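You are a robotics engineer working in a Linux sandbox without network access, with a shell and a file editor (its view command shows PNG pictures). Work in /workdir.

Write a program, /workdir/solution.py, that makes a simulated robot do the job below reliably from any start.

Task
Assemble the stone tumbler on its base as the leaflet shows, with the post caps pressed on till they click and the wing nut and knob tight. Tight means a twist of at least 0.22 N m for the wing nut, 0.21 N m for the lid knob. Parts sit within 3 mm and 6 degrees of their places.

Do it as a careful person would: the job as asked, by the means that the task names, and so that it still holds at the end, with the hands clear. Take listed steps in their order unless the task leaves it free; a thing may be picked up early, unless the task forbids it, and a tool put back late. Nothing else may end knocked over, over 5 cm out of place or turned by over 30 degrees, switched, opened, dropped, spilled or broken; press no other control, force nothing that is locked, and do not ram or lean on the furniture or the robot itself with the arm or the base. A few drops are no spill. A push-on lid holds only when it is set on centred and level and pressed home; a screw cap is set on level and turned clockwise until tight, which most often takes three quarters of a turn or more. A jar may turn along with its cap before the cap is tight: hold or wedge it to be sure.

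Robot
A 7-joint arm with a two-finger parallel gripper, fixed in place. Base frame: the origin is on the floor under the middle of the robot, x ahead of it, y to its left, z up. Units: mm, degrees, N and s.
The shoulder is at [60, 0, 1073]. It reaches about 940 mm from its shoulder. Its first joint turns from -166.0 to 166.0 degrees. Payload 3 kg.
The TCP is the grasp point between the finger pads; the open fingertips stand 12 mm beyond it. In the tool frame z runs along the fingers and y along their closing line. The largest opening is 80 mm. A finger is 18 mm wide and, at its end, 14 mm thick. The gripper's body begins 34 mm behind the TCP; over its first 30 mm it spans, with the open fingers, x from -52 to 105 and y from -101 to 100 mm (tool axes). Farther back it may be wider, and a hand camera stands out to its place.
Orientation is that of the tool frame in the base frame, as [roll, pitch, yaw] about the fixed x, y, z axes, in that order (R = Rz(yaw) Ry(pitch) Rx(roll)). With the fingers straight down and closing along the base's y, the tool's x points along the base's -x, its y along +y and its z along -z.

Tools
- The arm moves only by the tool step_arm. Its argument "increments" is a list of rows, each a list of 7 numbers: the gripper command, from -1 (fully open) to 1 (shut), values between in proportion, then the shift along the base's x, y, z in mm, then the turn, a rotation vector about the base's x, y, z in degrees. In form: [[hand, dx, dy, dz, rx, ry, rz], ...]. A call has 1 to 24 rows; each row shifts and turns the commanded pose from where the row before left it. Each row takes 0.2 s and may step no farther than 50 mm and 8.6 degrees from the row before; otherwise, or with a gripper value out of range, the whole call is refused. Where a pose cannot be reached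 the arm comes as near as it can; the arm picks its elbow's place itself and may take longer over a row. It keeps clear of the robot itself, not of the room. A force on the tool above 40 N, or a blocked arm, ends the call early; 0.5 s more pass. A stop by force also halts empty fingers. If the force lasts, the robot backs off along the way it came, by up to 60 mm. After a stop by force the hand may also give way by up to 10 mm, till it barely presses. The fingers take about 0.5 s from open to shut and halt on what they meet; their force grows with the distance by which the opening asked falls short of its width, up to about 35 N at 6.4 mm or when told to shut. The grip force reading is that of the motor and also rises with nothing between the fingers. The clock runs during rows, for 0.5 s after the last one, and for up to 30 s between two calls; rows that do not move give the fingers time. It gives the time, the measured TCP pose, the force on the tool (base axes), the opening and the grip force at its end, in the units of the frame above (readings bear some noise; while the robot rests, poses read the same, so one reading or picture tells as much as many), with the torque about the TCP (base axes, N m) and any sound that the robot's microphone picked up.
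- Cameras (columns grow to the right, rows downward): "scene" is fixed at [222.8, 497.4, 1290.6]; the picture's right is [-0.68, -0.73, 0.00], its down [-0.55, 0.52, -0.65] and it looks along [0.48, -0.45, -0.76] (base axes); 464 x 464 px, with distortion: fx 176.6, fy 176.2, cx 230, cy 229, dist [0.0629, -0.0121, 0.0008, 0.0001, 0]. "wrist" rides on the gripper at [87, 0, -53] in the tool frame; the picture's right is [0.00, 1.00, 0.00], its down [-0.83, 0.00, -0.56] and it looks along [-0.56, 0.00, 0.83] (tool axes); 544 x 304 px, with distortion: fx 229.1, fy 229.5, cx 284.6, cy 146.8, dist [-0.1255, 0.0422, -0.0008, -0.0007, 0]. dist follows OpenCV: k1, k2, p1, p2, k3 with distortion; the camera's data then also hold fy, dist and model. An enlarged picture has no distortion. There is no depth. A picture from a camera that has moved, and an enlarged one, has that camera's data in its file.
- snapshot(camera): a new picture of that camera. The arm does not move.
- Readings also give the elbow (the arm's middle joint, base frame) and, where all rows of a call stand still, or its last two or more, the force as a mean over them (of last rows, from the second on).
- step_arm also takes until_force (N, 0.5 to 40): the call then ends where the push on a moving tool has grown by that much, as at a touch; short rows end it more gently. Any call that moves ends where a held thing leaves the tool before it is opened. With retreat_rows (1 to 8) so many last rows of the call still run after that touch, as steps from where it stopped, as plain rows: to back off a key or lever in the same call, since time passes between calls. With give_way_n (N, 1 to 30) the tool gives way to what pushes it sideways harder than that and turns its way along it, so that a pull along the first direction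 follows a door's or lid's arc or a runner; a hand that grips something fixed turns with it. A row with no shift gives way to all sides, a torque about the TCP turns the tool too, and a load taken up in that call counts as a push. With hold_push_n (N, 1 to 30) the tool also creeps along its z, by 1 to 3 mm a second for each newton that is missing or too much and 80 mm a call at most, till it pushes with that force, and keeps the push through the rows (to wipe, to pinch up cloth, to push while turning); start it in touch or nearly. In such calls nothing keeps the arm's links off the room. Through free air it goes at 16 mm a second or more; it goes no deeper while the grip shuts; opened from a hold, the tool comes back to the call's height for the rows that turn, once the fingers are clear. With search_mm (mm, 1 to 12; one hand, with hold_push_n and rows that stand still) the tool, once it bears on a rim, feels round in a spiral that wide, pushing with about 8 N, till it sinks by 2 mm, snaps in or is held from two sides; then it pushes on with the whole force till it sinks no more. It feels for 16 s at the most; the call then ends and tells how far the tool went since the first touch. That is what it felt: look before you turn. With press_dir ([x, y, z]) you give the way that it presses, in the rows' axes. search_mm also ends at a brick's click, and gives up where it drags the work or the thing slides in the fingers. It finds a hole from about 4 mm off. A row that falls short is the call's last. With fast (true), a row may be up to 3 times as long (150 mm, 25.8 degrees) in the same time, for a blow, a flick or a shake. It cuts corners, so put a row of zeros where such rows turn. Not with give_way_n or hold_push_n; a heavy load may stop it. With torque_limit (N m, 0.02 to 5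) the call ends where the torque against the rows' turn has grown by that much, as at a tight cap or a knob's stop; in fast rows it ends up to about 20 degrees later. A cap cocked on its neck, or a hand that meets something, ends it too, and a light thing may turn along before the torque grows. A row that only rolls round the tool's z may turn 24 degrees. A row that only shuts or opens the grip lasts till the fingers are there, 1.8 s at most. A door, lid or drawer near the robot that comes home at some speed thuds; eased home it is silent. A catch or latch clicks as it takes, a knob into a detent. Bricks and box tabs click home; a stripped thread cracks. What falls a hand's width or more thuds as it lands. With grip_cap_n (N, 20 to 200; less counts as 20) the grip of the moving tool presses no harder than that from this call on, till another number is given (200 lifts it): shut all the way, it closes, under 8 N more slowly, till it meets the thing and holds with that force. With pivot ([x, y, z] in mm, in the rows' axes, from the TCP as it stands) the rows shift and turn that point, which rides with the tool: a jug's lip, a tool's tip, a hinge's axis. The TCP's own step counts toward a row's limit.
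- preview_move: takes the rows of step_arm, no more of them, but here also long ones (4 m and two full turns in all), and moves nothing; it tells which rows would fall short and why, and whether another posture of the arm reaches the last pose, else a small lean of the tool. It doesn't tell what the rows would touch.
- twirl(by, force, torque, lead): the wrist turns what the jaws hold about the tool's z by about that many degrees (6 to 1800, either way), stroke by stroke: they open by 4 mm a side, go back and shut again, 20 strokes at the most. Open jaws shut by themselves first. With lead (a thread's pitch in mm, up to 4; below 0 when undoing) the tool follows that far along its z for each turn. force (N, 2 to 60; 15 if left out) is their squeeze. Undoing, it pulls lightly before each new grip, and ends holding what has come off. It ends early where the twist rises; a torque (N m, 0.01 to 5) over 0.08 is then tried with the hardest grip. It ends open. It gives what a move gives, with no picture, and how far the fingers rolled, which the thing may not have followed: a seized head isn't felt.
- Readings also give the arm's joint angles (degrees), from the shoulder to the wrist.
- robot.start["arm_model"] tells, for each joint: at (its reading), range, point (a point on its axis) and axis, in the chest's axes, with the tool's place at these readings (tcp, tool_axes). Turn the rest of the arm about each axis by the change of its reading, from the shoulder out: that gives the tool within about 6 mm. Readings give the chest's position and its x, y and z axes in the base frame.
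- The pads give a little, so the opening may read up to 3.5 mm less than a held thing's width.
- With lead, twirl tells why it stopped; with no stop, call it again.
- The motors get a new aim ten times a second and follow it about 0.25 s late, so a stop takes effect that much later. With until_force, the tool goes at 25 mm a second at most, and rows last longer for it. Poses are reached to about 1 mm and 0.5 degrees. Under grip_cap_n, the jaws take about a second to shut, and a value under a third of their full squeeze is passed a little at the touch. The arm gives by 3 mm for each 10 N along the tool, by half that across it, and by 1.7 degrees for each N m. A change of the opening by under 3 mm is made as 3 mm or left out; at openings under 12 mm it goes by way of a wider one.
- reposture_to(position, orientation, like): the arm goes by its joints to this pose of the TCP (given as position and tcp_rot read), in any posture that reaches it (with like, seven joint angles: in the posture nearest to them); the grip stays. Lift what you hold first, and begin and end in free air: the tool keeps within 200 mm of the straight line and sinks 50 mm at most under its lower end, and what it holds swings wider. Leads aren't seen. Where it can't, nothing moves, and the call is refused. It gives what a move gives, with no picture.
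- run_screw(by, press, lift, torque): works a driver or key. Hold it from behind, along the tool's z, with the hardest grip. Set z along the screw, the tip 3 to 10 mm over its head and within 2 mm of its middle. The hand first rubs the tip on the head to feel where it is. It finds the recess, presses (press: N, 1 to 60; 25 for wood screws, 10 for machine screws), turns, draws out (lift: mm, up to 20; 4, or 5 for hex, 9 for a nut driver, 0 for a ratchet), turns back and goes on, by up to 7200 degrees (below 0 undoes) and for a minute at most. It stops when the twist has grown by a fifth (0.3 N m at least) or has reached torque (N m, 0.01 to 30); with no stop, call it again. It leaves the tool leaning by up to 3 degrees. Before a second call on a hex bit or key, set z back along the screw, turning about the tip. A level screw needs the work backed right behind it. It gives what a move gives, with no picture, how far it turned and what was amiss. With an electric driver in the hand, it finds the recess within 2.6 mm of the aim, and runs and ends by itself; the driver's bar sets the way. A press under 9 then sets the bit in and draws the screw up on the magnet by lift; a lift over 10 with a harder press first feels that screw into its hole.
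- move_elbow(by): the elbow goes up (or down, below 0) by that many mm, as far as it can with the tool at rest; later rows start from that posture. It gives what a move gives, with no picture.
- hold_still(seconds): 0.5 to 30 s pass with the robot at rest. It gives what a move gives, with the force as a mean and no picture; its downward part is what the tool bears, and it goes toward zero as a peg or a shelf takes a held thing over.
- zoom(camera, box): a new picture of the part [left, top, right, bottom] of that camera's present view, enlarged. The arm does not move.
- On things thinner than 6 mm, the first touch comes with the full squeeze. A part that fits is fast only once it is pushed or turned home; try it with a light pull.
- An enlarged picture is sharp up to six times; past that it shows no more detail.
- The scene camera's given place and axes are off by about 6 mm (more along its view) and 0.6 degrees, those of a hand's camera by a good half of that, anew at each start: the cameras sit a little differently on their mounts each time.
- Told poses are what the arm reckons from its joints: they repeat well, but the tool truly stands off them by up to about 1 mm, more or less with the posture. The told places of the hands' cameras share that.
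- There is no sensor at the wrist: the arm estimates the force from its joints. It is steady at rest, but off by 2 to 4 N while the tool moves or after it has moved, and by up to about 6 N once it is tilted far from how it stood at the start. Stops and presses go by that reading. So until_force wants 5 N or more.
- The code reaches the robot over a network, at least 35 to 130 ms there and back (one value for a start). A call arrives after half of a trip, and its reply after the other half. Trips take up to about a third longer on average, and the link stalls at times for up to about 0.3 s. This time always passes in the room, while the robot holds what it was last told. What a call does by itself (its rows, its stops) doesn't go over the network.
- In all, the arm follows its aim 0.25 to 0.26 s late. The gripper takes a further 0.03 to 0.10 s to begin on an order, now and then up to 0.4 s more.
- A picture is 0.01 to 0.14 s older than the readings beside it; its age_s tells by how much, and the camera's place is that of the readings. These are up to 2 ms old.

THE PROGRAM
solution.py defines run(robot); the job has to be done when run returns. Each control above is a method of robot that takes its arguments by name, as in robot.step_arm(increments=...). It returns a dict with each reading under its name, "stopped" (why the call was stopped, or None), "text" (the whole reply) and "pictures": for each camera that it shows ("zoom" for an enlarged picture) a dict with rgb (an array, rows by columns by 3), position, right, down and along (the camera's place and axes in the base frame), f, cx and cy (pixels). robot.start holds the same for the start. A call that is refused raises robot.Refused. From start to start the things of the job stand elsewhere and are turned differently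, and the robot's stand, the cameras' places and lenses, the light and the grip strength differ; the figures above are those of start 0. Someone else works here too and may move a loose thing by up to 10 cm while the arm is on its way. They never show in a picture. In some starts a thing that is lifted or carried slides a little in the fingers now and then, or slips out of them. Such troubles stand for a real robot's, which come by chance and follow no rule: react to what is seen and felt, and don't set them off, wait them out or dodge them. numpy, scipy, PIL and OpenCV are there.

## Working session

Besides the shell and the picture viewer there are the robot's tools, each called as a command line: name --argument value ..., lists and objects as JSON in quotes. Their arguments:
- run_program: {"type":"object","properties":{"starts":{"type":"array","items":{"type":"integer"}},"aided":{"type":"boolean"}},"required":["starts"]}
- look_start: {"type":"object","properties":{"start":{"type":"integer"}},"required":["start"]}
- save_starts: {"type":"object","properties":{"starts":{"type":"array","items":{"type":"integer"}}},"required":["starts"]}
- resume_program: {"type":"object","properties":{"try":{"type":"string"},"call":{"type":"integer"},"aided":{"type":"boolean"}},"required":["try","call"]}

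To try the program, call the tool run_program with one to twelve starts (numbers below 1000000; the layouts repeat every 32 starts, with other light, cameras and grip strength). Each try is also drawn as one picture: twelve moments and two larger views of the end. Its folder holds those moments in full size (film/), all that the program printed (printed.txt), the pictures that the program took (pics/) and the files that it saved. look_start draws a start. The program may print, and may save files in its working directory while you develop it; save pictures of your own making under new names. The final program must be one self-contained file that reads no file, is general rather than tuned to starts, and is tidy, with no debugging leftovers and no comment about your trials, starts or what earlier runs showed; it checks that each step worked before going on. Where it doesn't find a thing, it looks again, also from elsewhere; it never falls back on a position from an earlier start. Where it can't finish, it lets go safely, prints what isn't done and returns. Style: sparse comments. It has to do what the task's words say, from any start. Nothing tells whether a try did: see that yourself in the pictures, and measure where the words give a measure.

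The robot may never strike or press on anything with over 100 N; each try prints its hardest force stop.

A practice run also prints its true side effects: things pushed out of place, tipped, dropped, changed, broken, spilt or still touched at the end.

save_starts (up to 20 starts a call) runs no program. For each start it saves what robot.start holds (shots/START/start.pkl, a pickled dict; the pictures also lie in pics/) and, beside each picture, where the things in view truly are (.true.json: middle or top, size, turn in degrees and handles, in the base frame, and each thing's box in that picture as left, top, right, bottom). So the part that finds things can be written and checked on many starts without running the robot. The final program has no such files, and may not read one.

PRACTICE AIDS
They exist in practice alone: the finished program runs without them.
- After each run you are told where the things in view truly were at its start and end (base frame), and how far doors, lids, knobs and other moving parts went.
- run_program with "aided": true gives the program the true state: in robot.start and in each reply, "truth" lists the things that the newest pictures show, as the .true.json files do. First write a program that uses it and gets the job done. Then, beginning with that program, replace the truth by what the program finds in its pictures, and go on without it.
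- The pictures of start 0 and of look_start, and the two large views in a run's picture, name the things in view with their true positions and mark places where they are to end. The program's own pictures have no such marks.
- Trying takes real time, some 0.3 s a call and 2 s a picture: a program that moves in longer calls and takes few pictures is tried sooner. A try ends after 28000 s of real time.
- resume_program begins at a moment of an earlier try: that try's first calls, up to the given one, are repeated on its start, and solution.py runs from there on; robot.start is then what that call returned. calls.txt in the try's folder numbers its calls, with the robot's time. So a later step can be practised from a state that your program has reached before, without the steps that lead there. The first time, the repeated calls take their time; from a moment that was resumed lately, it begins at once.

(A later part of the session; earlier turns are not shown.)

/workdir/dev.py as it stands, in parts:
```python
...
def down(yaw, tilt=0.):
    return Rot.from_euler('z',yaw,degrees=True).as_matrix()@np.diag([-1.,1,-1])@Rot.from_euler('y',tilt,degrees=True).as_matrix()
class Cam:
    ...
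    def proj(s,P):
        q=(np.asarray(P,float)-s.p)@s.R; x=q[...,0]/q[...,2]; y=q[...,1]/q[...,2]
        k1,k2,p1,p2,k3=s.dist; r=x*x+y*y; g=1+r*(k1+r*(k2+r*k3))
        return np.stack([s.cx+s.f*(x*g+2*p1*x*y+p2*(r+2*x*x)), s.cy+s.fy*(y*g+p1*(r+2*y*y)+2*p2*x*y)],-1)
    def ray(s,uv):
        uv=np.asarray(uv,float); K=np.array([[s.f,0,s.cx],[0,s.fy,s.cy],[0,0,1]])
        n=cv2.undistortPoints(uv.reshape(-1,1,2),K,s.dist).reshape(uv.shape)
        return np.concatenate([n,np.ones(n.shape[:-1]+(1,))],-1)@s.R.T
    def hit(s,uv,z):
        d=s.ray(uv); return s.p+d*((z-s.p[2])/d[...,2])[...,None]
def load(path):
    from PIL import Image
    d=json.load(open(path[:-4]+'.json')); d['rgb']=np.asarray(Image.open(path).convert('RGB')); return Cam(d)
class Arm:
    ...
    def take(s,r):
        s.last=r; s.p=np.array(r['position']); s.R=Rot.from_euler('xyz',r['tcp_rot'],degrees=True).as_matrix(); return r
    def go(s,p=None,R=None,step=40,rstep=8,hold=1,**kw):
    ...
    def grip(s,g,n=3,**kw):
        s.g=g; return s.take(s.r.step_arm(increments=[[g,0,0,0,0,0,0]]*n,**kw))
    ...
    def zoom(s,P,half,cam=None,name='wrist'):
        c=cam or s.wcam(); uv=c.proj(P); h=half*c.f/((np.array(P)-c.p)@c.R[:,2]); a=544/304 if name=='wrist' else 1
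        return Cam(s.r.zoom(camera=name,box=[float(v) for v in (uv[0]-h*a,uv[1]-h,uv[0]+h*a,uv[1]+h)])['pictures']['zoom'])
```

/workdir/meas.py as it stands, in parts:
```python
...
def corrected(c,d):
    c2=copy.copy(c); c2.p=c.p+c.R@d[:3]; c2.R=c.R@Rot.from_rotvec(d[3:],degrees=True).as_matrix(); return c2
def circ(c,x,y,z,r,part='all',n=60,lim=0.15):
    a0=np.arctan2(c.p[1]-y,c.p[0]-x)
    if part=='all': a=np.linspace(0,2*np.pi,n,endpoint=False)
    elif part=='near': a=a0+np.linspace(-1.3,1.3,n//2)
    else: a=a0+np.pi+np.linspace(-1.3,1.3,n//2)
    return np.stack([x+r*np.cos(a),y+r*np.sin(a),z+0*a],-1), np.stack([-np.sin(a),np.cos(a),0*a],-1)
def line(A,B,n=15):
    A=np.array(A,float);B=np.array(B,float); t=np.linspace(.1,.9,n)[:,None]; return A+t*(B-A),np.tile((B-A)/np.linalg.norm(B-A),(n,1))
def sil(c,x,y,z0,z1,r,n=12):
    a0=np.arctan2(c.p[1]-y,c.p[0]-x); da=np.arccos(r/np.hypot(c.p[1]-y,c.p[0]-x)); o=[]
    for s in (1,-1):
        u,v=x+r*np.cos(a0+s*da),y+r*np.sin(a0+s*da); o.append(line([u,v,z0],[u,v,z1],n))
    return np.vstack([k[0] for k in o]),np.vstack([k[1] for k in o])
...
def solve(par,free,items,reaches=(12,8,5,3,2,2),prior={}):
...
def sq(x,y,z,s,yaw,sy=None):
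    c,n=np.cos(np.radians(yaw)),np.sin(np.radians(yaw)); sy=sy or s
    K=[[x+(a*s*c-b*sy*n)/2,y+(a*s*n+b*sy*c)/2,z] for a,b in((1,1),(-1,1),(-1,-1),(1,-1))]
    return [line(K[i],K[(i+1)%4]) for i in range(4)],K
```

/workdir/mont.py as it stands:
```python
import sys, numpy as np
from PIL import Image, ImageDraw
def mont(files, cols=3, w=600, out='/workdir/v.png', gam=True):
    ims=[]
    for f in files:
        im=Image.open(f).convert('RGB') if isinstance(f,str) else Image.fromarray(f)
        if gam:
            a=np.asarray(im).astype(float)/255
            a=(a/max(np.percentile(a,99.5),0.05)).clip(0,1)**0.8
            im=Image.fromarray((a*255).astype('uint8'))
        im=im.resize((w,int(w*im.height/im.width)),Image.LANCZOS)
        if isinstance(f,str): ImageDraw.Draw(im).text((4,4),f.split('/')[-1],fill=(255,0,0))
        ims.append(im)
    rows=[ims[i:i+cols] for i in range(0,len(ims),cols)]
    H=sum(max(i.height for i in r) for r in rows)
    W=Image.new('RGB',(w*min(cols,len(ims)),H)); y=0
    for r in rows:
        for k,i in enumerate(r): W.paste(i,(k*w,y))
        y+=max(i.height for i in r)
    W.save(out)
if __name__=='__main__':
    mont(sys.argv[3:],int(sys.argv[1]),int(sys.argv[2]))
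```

View /workdir/v.png

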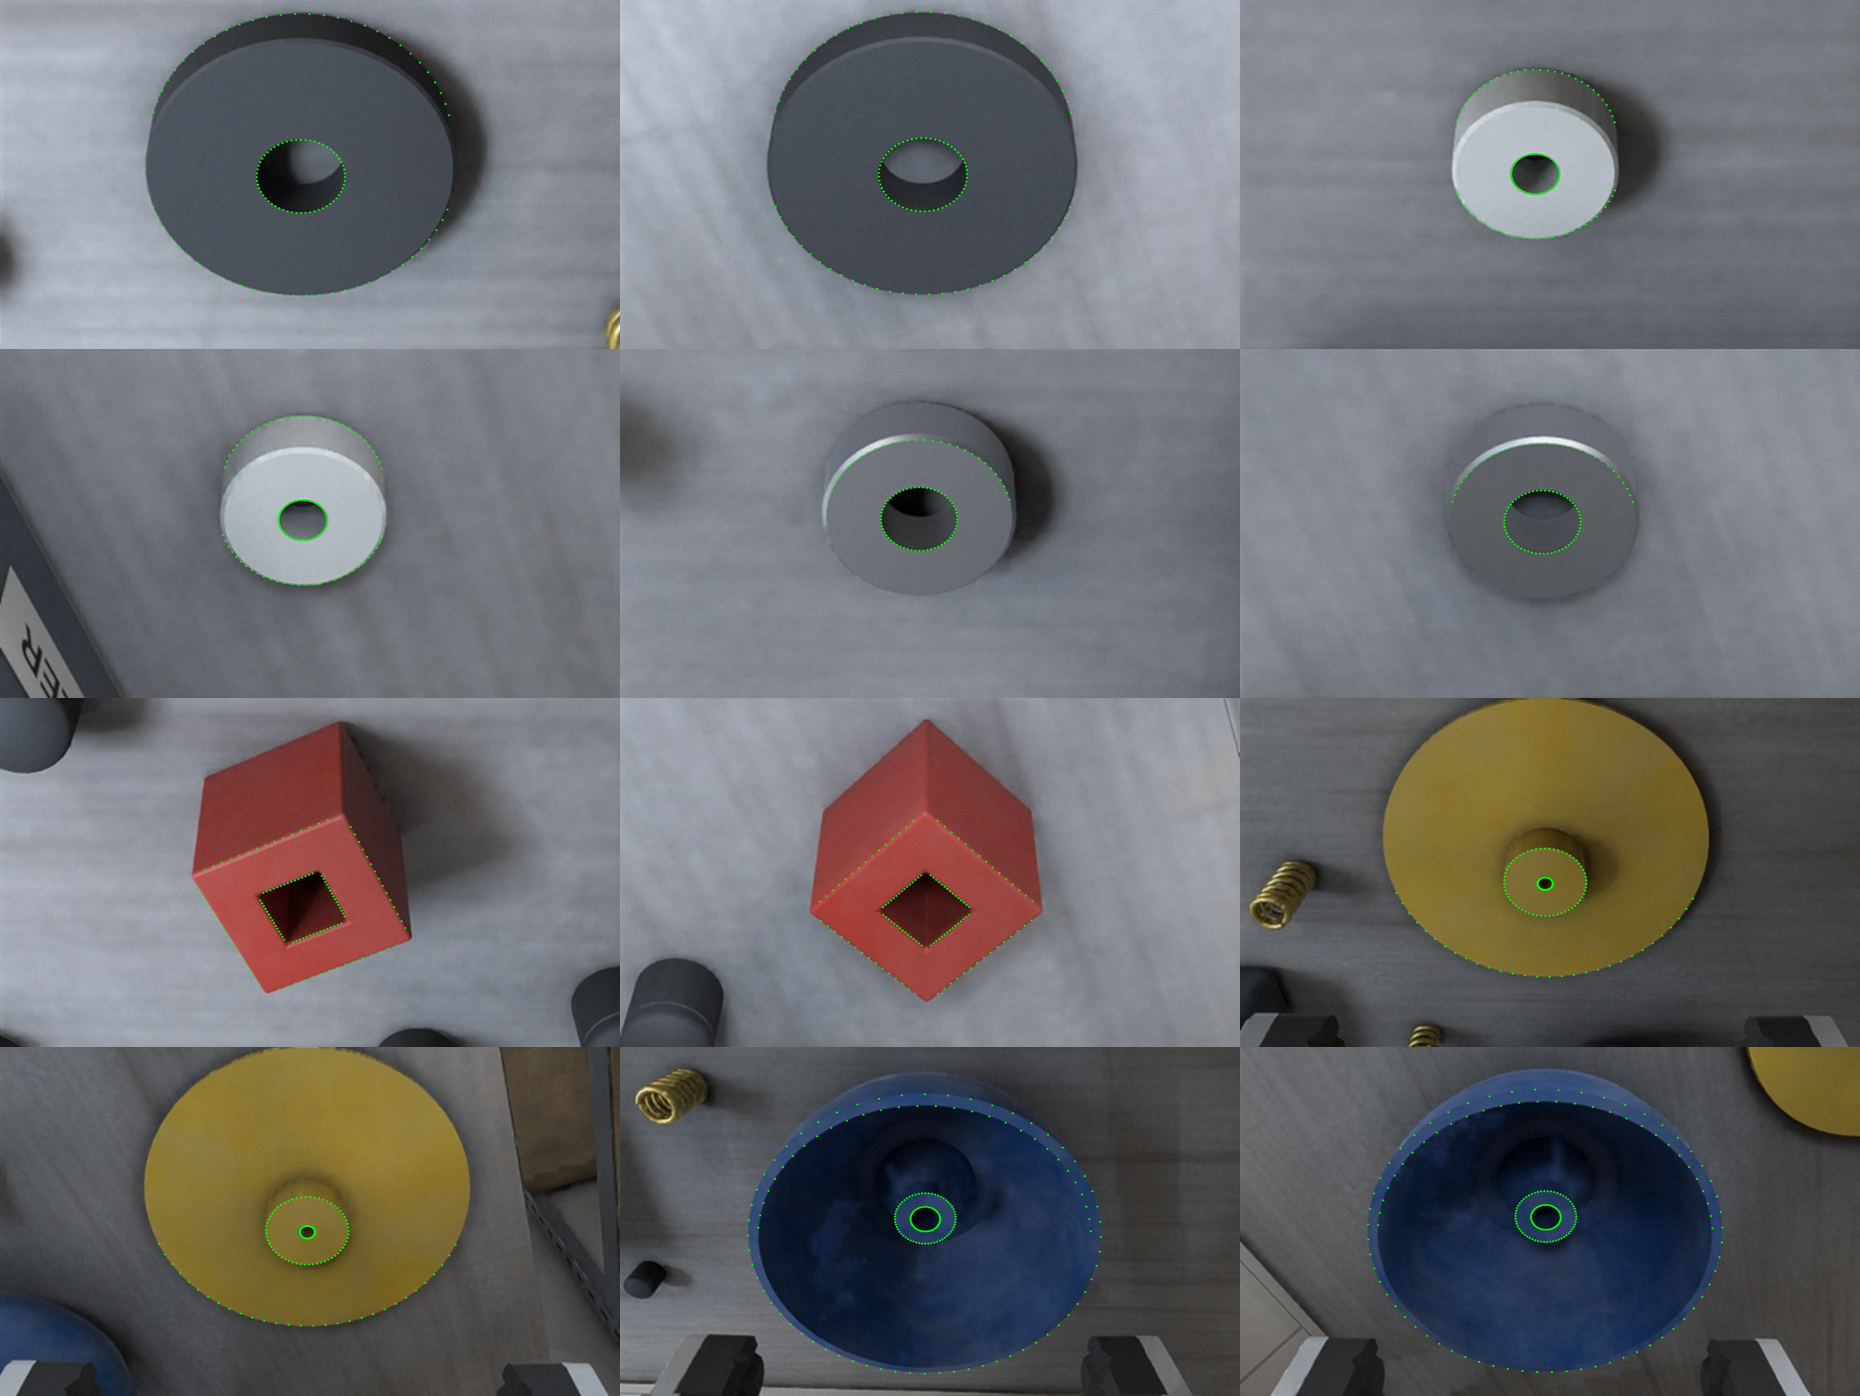

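```bash
cd /workdir; cat > m2.py <<'EOF'
from meas import *
from mont import mont
L=lambda n:load(f'runs/004_start0/pics/{n:03d}_zoom.png')
p=dict(tx=1.3,ty=3.41,tz=-2.17,rx=.39,ry=0,rz=0)
d=np.array(list(p.values()))
def tri(obs):
    A=np.zeros((3,3));b=np.zeros(3)
    for n,(u,v),(ox,oy) in obs:
        c=corrected(L(n),d); k=544/605.3; r=c.ray(np.array([(u-ox)*k,(v-oy)*k])); r/=np.linalg.norm(r); M=np.eye(3)-np.outer(r,r); A+=M;b+=M@c.p
    return np.linalg.solve(A,b).round(1)
o2,o6,o9,o14=(0,0),(605,0),(1211,0),(0,341)
print('shaft top',tri([(2,(316,134),o2),(6,(936,162),o6),(9,(1525,183),o9),(14,(283,480),o14)]))
print('post',tri([(2,(209,79),o2),(14,(156,541),o14)]),tri([(2,(429,79),o2),(14,(233,380),o14)]),tri([(2,(233,240),o2),(14,(312,602),o14)]),tri([(2,(401,240),o2),(14,(420,480),o14)]))
print('foot',tri([(2,(229,47),o2),(14,(181,492),o14)]),tri([(2,(239,189),o2),(14,(312,551),o14)]))
print('corner',tri([(2,(214,211),o2),(14,(319,577),o14)]),tri([(2,(420,211),o2),(14,(447,425),o14)]))
o17,o20=(605,341),(1211,341)
print('rodtop',tri([(17,(903,606),o17),(20,(1510,606),o20)]))
c=corrected(L(17),d);k=544/605.3
for u,v in((939,365),(798,440),(877,546),(1001,494)): print(c.hit(np.array([(u-605)*k,(v-341)*k]),734).round(1))
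EOF
python3 m2.py
```

```text
shaft top [597.5 224.1 794.4]
post [547.4 174.  832. ] [548.1 273.  829.9] [646.6 174.4 830.6] [649.4 274.7 828.2]
foot [547.7 174.8 781.1] [651.2 169.6 773.6]
corner [669.9 149.6 774.6] [662.6 298.3 786.6]
rodtop [647.9 -36.7 856.3]
[579.5 -16.6 734. ]
[ 626.3 -105.   734. ]
[713.  -57.5 734. ]
[666.7  30.6 734. ]
```

```bash
cd /workdir; cat > m3.py <<'EOF'
from meas import *
from mont import mont
L=lambda n:load(f'runs/004_start0/pics/{n:03d}_zoom.png')
p=dict(tx=1.3,ty=3.41,tz=-2.17,rx=.39,ry=0,rz=0,x=597.5,y=224,a=0,s=100,pr=4,pz=830,bz=780,ss=10,sz=795,bs=150,bs2=150,
  px=646.2,py=-37,pa=118,ps=132,hs=100,hr=4.7,pz2=734,r1=7,r2=5,r3=3,z1=785,z2=800,z3=859)
def base(p,c):
    _,K=sq(p['x'],p['y'],0,p['s'],p['a']); o=[]
    for k in K: o+=[sil(c,k[0],k[1],785,826,p['pr']),circ(c,k[0],k[1],p['pz'],p['pr']-.8,'far',20),circ(c,k[0],k[1],p['bz'],p['pr'],'near',20)]
    return o+sq(p['x'],p['y'],p['sz'],p['ss'],p['a'])[0]
items=[(L(n),base) for n in (2,6,9,14)]
o=solve(p,['x','y','a','s','pr','pz','bz','ss','sz'],items,(5,4,3,2,2))
def plat(p,c):
    _,K=sq(p['px'],p['py'],0,p['hs'],p['pa'])
    return [circ(c,k[0],k[1],p['pz2'],p['hr'],n=24) for k in K]+sq(p['px'],p['py'],p['pz2'],p['ps'],p['pa'])[0]
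def rod(p,c):
    x,y=p['px'],p['py']
    return [sil(c,x,y,737,p['z1']-3,p['r1']),sil(c,x,y,p['z1']+1,p['z2']-2,p['r2']),sil(c,x,y,p['z2']+2,855,p['r3'],20)]
it=[(L(n),lambda p,c:plat(p,c)+rod(p,c)) for n in (17,20,22,24)]
o+=solve(p,['px','py','pa','ps','hs','hr','r1','r2','r3'],it,(8,5,4,3,2,2))
mont(o[:6],3,620,gam=False)
import cv2
d=np.array([p[k] for k in ('tx','ty','tz','rx','ry','rz')])
ims=[]
for n in (22,24):
    c=corrected(L(n),d); im=cv2.resize(c.rgb,None,fx=3,fy=3,interpolation=cv2.INTER_CUBIC)
    for z in range(730,865,5):
        u=c.proj(np.array([p['px'],p['py'],z]))*3+1; cv2.line(im,(int(u[0])-(90 if z%10==0 else 60),int(u[1])),(int(u[0]),int(u[1])),(255,0,0),1); cv2.putText(im,str(z-730),(int(u[0])-130,int(u[1])+5),0,.5,(255,0,0),1)
    ims.append(im[:,600:1000])
cv2.imwrite('v1.png',np.hstack(ims)[...,::-1])
EOF
python3 m3.py
```

```text
med 0.523223513990547 {'x': 597.68, 'y': 223.84, 'a': -0.22, 's': 99.79, 'pr': 3.8, 'pz': 828.21, 'bz': 779.3, 'ss': 9.85, 'sz': 794.86}
med 0.25179396964441636 {'px': 647.43, 'py': -37.07, 'pa': 117.99, 'ps': 131.75, 'hs': 99.72, 'hr': 5.0, 'r1': 6.69, 'r2': 4.67, 'r3': 2.35}
```

View /workdir/v.png

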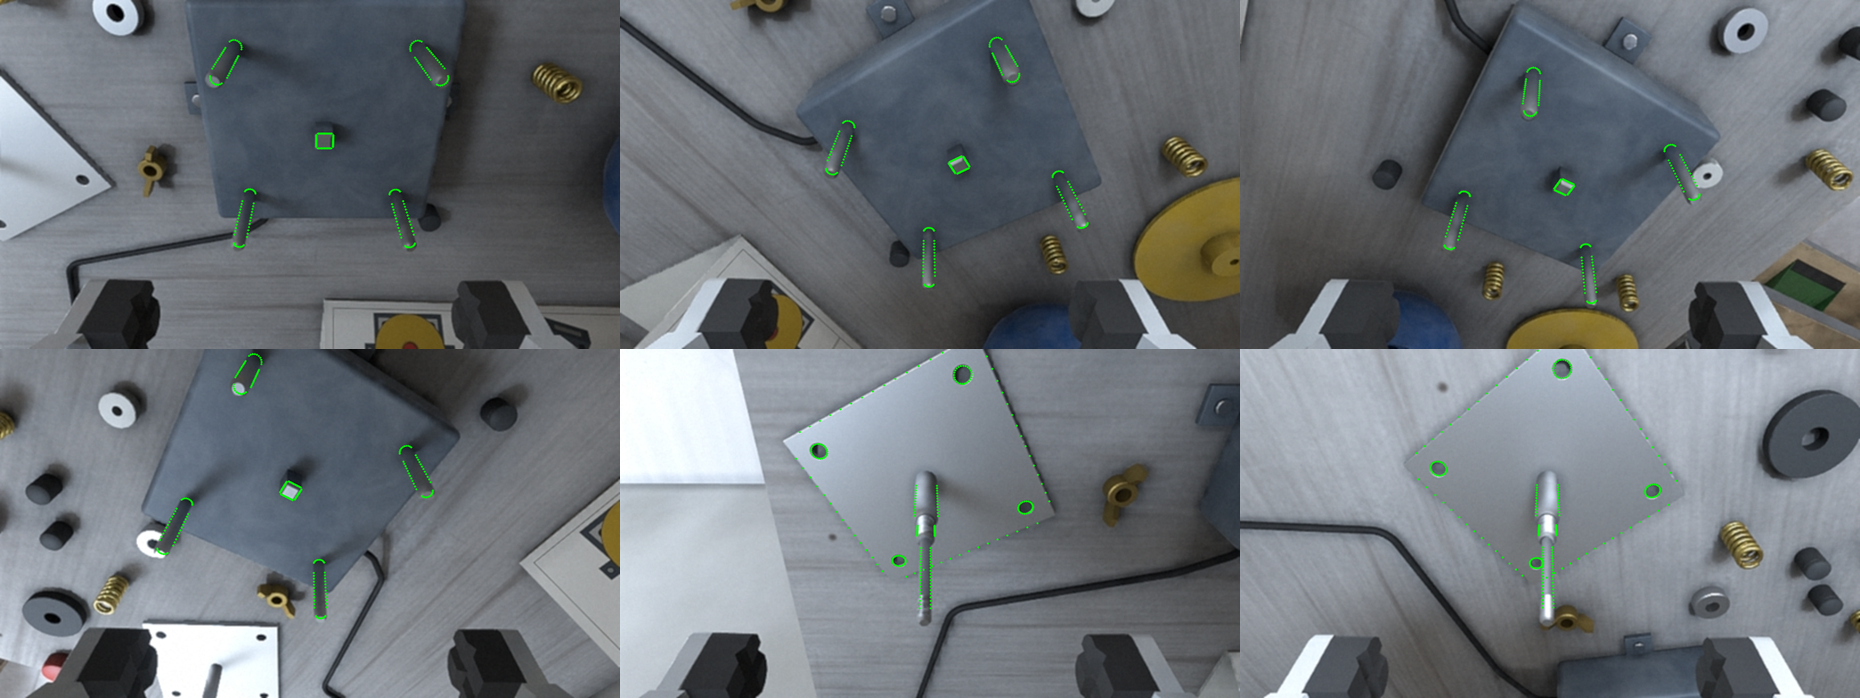

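View /workdir/v1.png

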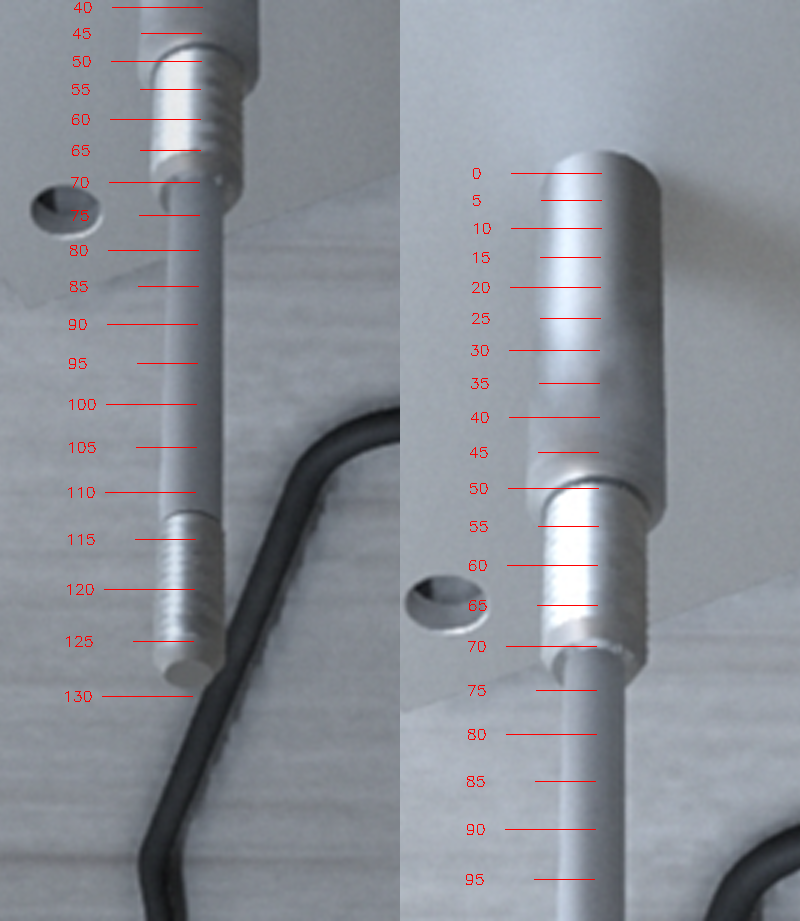

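```bash
cd /workdir
cat > solution.py <<'EOF'
import sys; sys.path.insert(0,'/workdir')
from dev import *
def show(r): print(r['stopped'],r['position'],r['tcp_rot'],r['ft_force'],r.get('mean force'),r['moment'],r['finger_gap'],r['t'])
def run(robot):
    a=Arm(robot); sc=Cam(robot.start['pictures']['scene'])
    P=np.array([520,200,1030.]); v=P-sc.p; v/=np.linalg.norm(v)
    a.go(P,down(0))
    log=[]
    zz=np.array([0,0,-1.]); zz-=v*(zz@v); zz/=np.linalg.norm(zz)
    for y in (-v,np.cross(zz,v),v):
        R=np.array([np.cross(y,zz),y,zz]).T
        r=a.go(P,R,hold=2); show(r)
        c=a.zoom(a.p-a.R[:,2]*50,135,sc,'scene'); log.append((c,a.p,a.R))
        a.go(P,down(0))
    pickle.dump(log,open('hand.pkl','wb'))
    a.go([600,100,950],down(0))
    for yaw in (0,90):
        a.go([*(np.array([598,224])+down(yaw)[:2,0]*10),880],down(yaw),hold=2)
        for T,h in (([597.7,223.8,790],16),([547.7,173.8,812],32),([647.7,273.8,812],32)):
            a.zoom(T,h)
    a.go([647.3,-37,950],down(0))
    for dx in (0,10,16,20):
        show(a.go([647.3+dx,-37,835],down(0),hold=2))
        show(a.go([647.3+dx,-37,812],step=1,hold=0,until_force=5))
        show(a.take(robot.hold_still(seconds=0.5)))
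        show(a.go([647.3+dx,-37,835],hold=2))
    a.go([647.3,-37,950],down(0))
    a.go([560,-70,850],down(0),hold=2)
    show(a.go([560,-70,752],hold=2))
    show(a.go([560,-70,735],step=1,hold=0,until_force=5))
    show(a.take(robot.hold_still(seconds=0.5)))
    show(a.grip(-1))
    show(a.go([560,-70,800],hold=2))
    show(a.go([560,-70,800],hold=2))
EOF
```

```text
(no output)
```

run_program --starts '[0]' --aided true

```text
start 0: the program ran to its end; ended at 78 s after 44 calls; force stops 0; side effects: none; picture: runs/005_start0/film.png
truly, at the start (base frame, mm): drive coupling middle [406.0, 40.0, 746.0], turned -154.0 degrees; coil spring middle [524.0, 30.0, 747.0], turned 138.0 degrees; coil spring middle [461.0, 331.0, 747.0], turned 34.0 degrees; coil spring middle [580.0, 379.0, 747.0], turned -102.0 degrees; coil spring middle [413.0, 138.0, 747.0], turned -177.0 degrees; bowl platform middle [648.0, -36.0, 794.0], turned 118.0 degrees; bowl cushion middle [483.0, -38.0, 735.0], turned -90.0 degrees; tumbler bowl middle [634.0, 498.0, 767.0], turned 92.0 degrees; steel spacer middle [539.0, 96.0, 735.0], turned 68.0 degrees; bowl lid middle [447.0, 454.0, 744.0], turned -94.0 degrees; nylon washer middle [483.0, 192.0, 735.0], turned 141.0 degrees; post cap middle [703.0, 317.0, 740.0], turned -6.0 degrees; post cap middle [468.0, 64.0, 740.0], turned -159.0 degrees; post cap middle [452.0, 104.0, 740.0], turned 83.0 degrees; post cap middle [380.0, -7.0, 740.0], turned 79.0 degrees; wing nut middle [655.0, 92.0, 739.0], turned -16.0 degrees
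truly, at the end (base frame, mm): drive coupling middle [406.0, 40.0, 746.0], turned -154.0 degrees; coil spring middle [524.0, 30.0, 747.0], turned 138.0 degrees; coil spring middle [461.0, 331.0, 747.0], turned 34.0 degrees; coil spring middle [580.0, 379.0, 747.0], turned -102.0 degrees; coil spring middle [413.0, 138.0, 747.0], turned -177.0 degrees; bowl platform middle [646.0, -36.0, 794.0], turned 118.0 degrees; bowl cushion middle [483.0, -38.0, 735.0], turned -90.0 degrees; tumbler bowl middle [634.0, 498.0, 767.0], turned 92.0 degrees; steel spacer middle [539.0, 96.0, 735.0], turned 68.0 degrees; bowl lid middle [447.0, 454.0, 744.0], turned -94.0 degrees; nylon washer middle [483.0, 192.0, 735.0], turned 141.0 degrees; post cap middle [703.0, 317.0, 740.0], turned -6.0 degrees; post cap middle [468.0, 64.0, 740.0], turned -159.0 degrees; post cap middle [452.0, 104.0, 740.0], turned 83.0 degrees; post cap middle [380.0, -7.0, 740.0], turned 79.0 degrees; wing nut middle [655.0, 92.0, 739.0], turned -16.0 degrees
 [657.1, -36.9, 824.8] [-179.9, 0.1, 179.7] [0.1, 0.6, 0.8] None [-0.01, 0.06, 0.09] 80.0 48.7
None [657.1, -36.8, 824.8] [-179.9, 0.1, 179.7] [0.1, 0.4, 0.6] [0.16, 0.5, 0.59] [0.0, 0.09, 0.08] 80.0 49.7
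None [657.0, -36.7, 835.0] [-179.9, 0.1, 179.8] [0.2, 0.3, -0.3] [0.17, 0.26, -0.02] [-0.07, 0.09, -0.07] 80.0 50.9
None [663.9, -37.3, 835.0] [179.8, -0.3, 179.7] [-0.3, 1.0, 1.3] [-0.01, 0.86, 0.8] [-0.23, 0.1, -0.03] 80.0 52.0
STOP stopped in row 14: the force on the tool changed by as much as was asked; the commanded pose now lies on the row's line, as far along as the tool got
stopped in row 14: the force on the tool changed by as much as was asked; the commanded pose now lies on the row's line, as far along as the tool got [664.0, -37.3, 824.6] [179.8, -0.3, 179.8] [-0.1, -0.3, 1.6] None [-0.02, 0.09, -0.07] 80.0 55.4
None [664.0, -37.3, 824.6] [179.8, -0.3, 179.8] [0.1, -0.3, 1.2] [-0.02, -0.26, 1.25] [-0.03, 0.1, -0.08] 80.0 56.5
None [663.1, -37.0, 834.6] [179.7, -0.3, 179.8] [0.9, 0.9, 1.1] [0.44, 0.84, 0.86] [-0.27, 0.19, -0.08] 80.0 57.6
None [667.2, -36.9, 835.4] [-179.9, 0.1, -179.7] [-1.2, 0.9, 0.1] [-0.99, 0.86, 0.01] [-0.07, 0.04, -0.05] 80.0 58.8
None [667.5, -36.1, 811.4] [-179.9, 0.1, -179.7] [0.9, -0.3, 0.1] None [-0.1, 0.12, -0.08] 80.0 64.1
None [667.5, -36.1, 811.4] [-179.9, 0.0, -179.7] [0.8, -0.2, 0.1] [0.78, -0.16, 0.05] [-0.11, 0.11, -0.08] 80.0 65.1
None [667.3, -37.8, 835.2] [-179.9, 0.1, -179.7] [0.6, -0.1, -0.6] [0.51, -0.04, 0.03] [0.04, 0.0, 0.0] 80.0 66.3
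None [559.9, -70.5, 752.1] [180.0, -0.1, -179.8] [0.4, 0.9, -0.1] [0.65, 0.69, -0.19] [-0.19, 0.06, 0.03] 80.0 70.9
STOP stopped in row 8: the force on the tool changed by as much as was asked; the commanded pose now lies on the row's line, as far along as the tool got
stopped in row 8: the force on the tool changed by as much as was asked; the commanded pose now lies on the row's line, as far along as the tool got [560.0, -70.0, 747.3] [179.9, -0.1, -179.7] [-0.4, 0.5, -0.1] None [0.0, -0.09, -0.07] 80.0 73.0
None [560.0, -70.0, 747.1] [180.0, -0.1, -179.8] [-1.0, -0.1, 0.2] [-0.97, -0.04, 0.42] [0.05, -0.13, 0.0] 80.0 74.0
None [560.0, -70.0, 747.1] [180.0, -0.1, -179.8] [-0.9, -0.1, 0.1] [-0.97, -0.12, 0.15] [0.04, -0.12, 0.02] 80.0 75.2
None [559.0, -70.5, 799.6] [180.0, 0.2, -179.8] [0.4, 0.9, -0.5] [0.35, 0.58, 0.16] [0.03, -0.01, -0.06] 80.0 76.5
None [560.4, -70.2, 800.6] [180.0, 0.2, -179.8] [-0.3, -0.1, -0.6] [-0.22, -0.01, -0.36] [0.07, -0.18, 0.0] 80.0 77.7
```

```bash
cd /workdir; head -12 runs/005_start0/printed.txt | cut -c1-330; cat > m4.py <<'EOF'
from meas import *
from mont import mont
import glob
log=pickle.load(open('runs/005_start0/hand.pkl','rb')); ims=[]
for k,(c,p,R) in enumerate(log):
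    im=cv2.resize(c.rgb,None,fx=2,fy=2,interpolation=cv2.INTER_CUBIC); im=((im/255)**.7*255).astype('uint8')
    ax=R[:,0] if k!=1 else R[:,1]
    for a in range(-120,121,20):
        for z in range(-160,21,20):
            u=c.proj(p+ax*a+R[:,2]*z)*2+.5; cv2.circle(im,(int(u[0]),int(u[1])),4 if (a==0 or z==0) else 2,(255,0,0),-1)
    ims.append(im)
mont(ims,3,640,gam=False)
mont(sorted(glob.glob('runs/005_start0/pics/*zoom.png'))[3:],3,500,out='v1.png')
EOF
python3 m4.py
```

```text
None [520.5, 200.3, 1029.9] [148.0, 0.0, -134.9] [0.1, -1.1, 1.0] [0.0, -0.65, 0.98] [0.09, -0.01, -0.12] 80.0 4.9
None [519.4, 199.7, 1029.4] [-179.9, 31.6, -45.0] [0.7, 0.2, 0.3] [0.55, 0.18, 0.34] [-0.1, 0.02, -0.05] 80.0 11.7
None [519.8, 199.5, 1029.9] [-148.2, 0.1, 45.1] [0.2, 0.0, 0.1] [0.05, 0.19, 0.24] [0.2, -0.12, -0.11] 80.0 22.9
None [647.3, -37.0, 834.3] [-179.9, 0.1, -179.7] [-0.3, 0.5, 1.1] [-0.04, 0.69, 0.4] [-0.09, 0.11, -0.09] 80.0 38.9
STOP stopped in row 14: the force on the tool changed by as much as was asked; the commanded pose now lies on the row's line, as far along as the tool got
stopped in row 14: the force on the tool changed by as much as was asked; the commanded pose now lies on the row's line, as far along as the tool got [647.3, -37.2, 824.7] [-179.9, 0.1, -179.8] [-0.6, 1.2, 0.6] None [-0.24, 0.02, 0.0] 80.0 42.3
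None [647.4, -37.2, 824.7] [-179.9, 0.1, -179.8] [-0.5, 1.0, 0.3] [-0.62, 1.1, 0.42] [-0.22, 0.01, -0.02] 80.0 43.3
None [647.1, -37.1, 835.2] [-179.9, 0.1, -179.7] [1.6, -0.1, -0.2] [1.15, 0.0, 0.05] [0.06, 0.14, 0.07] 80.0 44.5
None [657.3, -36.7, 835.0] [-179.9, 0.1, 179.8] [0.5, -0.2, -0.9] [0.57, 0.0, -0.85] [-0.09, 0.17, -0.05] 80.0 45.6
STOP stopped in row 13: the force on the tool changed by as much as was asked; the commanded pose now lies on the row's line, as far along as the tool got
stopped in row 13: the force on the tool changed by as much as was asked; the commanded pose now lies on the row's line, as far along as the tool got [657.1, -36.9, 824.8] [-179.9, 0.1, 179.7] [0.1, 0.6, 0.8] None [-0.01, 0.06, 0.09] 80.0 48.7
None [657.1, -36.8, 824.8] [-179.9, 0.1, 179.7] [0.1, 0.4, 0.6] [0.16, 0.5, 0.59] [0.0, 0.09, 0.08] 80.0 49.7
```

View /workdir/v.png

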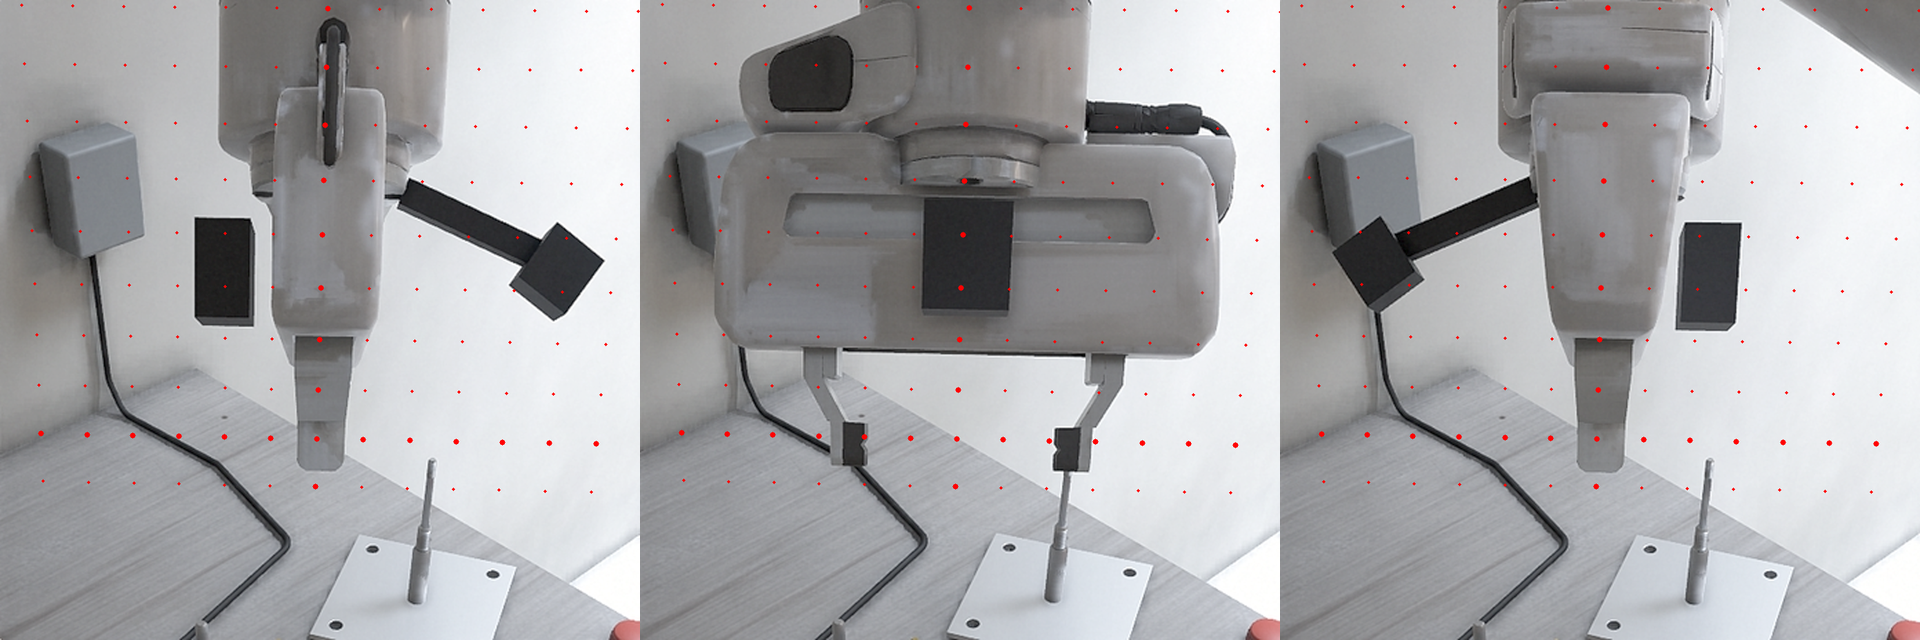

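View /workdir/v1.png

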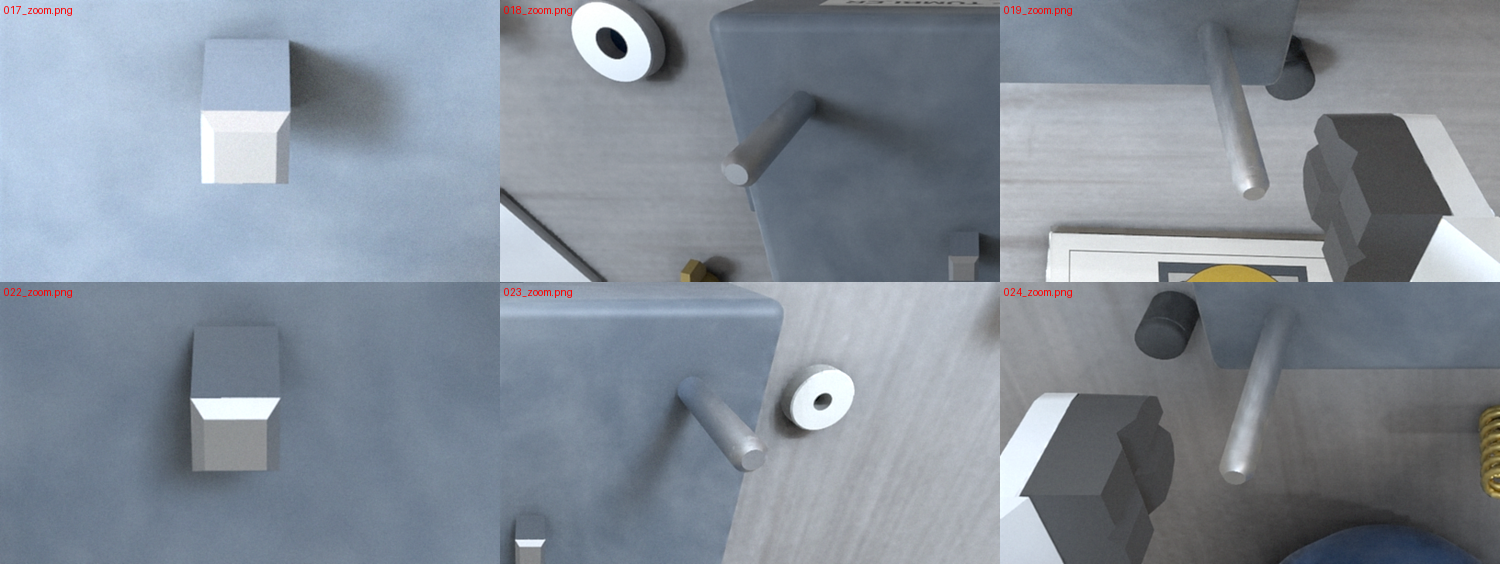

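```bash
cd /workdir
cat > m5.py <<'EOF'
from meas import *
from mont import mont
L=lambda n,r=4:load(f'runs/{r:03d}_start0/pics/{n:03d}_zoom.png')
p=dict(tx=1.3,ty=3.41,tz=-2.17,rx=.39,ry=0,rz=0)
d=np.array(list(p.values()))
ims=[]
for n in (57,59):
    c=corrected(L(n),d); ims.append(cv2.resize(c.rgb[:,120:430],None,fx=3,fy=3,interpolation=cv2.INTER_CUBIC))
cv2.imwrite('v.png',np.hstack(ims)[...,::-1])
p.update(x=654,y=91,h=5,r=8.7,z=742,R=9.5,cx=467,cy=63,cr=9,cz=748,kx=503.3,ky=-117,kr=15,kz=746.5,kR=16,sx=523,sy=29,sr=9.5,sz=762.5,sb=731.5,si=6.3,
 bx=597.7,by=223.8,a=-0.2,pr=4,pt=2.5,pz=830,st=7,ss=10,s1=795,s2=793.5,qx=547.7,qy=173.8,ux=647.7,uy=273.8)
nut=lambda p,c:[circ(c,p['x'],p['y'],p['z'],p['h']),circ(c,p['x'],p['y'],p['z'],p['r'],'near'),circ(c,p['x'],p['y'],730.8,p['R'],'near')]
o=solve(p,['x','y','h','r','z','R'],[(L(57),nut),(L(59),nut)])
cap=lambda p,c:[circ(c,p['cx'],p['cy'],p['cz'],p['cr'],'far'),circ(c,p['cx'],p['cy'],730.3,p['cr'],'near'),sil(c,p['cx'],p['cy'],731,747,p['cr'])]
o+=solve(p,['cx','cy','cr','cz'],[(L(52),cap),(L(54),cap)])
kn=lambda p,c:[circ(c,p['kx'],p['ky'],p['kz'],p['kr'],'far'),circ(c,p['kx'],p['ky'],730,p['kR'],'near')]
o+=solve(p,['kx','ky','kr','kz','kR'],[(L(62),kn),(L(64),kn)])
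sp=lambda p,c:[circ(c,p['sx'],p['sy'],p['sz'],p['sr'],'far'),circ(c,p['sx'],p['sy'],p['sb'],p['sr'],'near'),sil(c,p['sx'],p['sy'],733,761,p['sr'],30)]
o+=solve(p,['sx','sy','sr','sz','sb'],[(L(32),sp),(L(34),sp)],(10,8,6,5,5))
sh=lambda p,c:sq(p['bx'],p['by'],p['s1'],p['st'],p['a'])[0]+[sq(p['bx'],p['by'],p['s2'],p['ss'],p['a'])[0][i] for i in ((0,1,2) if c.p[0]<560 else (1,2,3))]
o+=solve(p,['bx','by','a','s1','s2','st','ss'],[(L(17,5),sh),(L(22,5),sh)])
po=lambda X,Y:lambda p,c:[circ(c,p[X],p[Y],p['pz'],p['pt']),sil(c,p[X],p[Y],785,827,p['pr'],30)]
o+=solve(p,['qx','qy','ux','uy','pz','pt','pr'],[(L(18,5),po('qx','qy')),(L(23,5),po('qx','qy')),(L(19,5),po('ux','uy')),(L(24,5),po('ux','uy'))],(8,5,3,2,2))
mont(o,4,470,gam=False,out='v1.png')
EOF
python3 m5.py
```

```text
med 0.3960063403774467 {'x': 654.27, 'y': 91.06, 'h': 5.25, 'r': 8.89, 'z': 741.51, 'R': 9.72}
med 0.6756285322366447 {'cx': 467.07, 'cy': 63.1, 'cr': 8.79, 'cz': 747.88}
med 0.4281193123700354 {'kx': 503.18, 'ky': -116.55, 'kr': 14.79, 'kz': 745.12, 'kR': 15.38}
med 0.7333430778795531 {'sx': 523.78, 'sy': 29.4, 'sr': 8.9, 'sz': 761.59, 'sb': 732.71}
med 0.15419064063222004 {'bx': 598.48, 'by': 223.35, 'a': -0.24, 's1': 793.71, 's2': 796.43, 'st': 8.73, 'ss': 8.54}
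med 0.44166940137044924 {'qx': 549.43, 'qy': 172.74, 'ux': 647.54, 'uy': 273.66, 'pz': 830.35, 'pt': 1.96, 'pr': 4.0}
```

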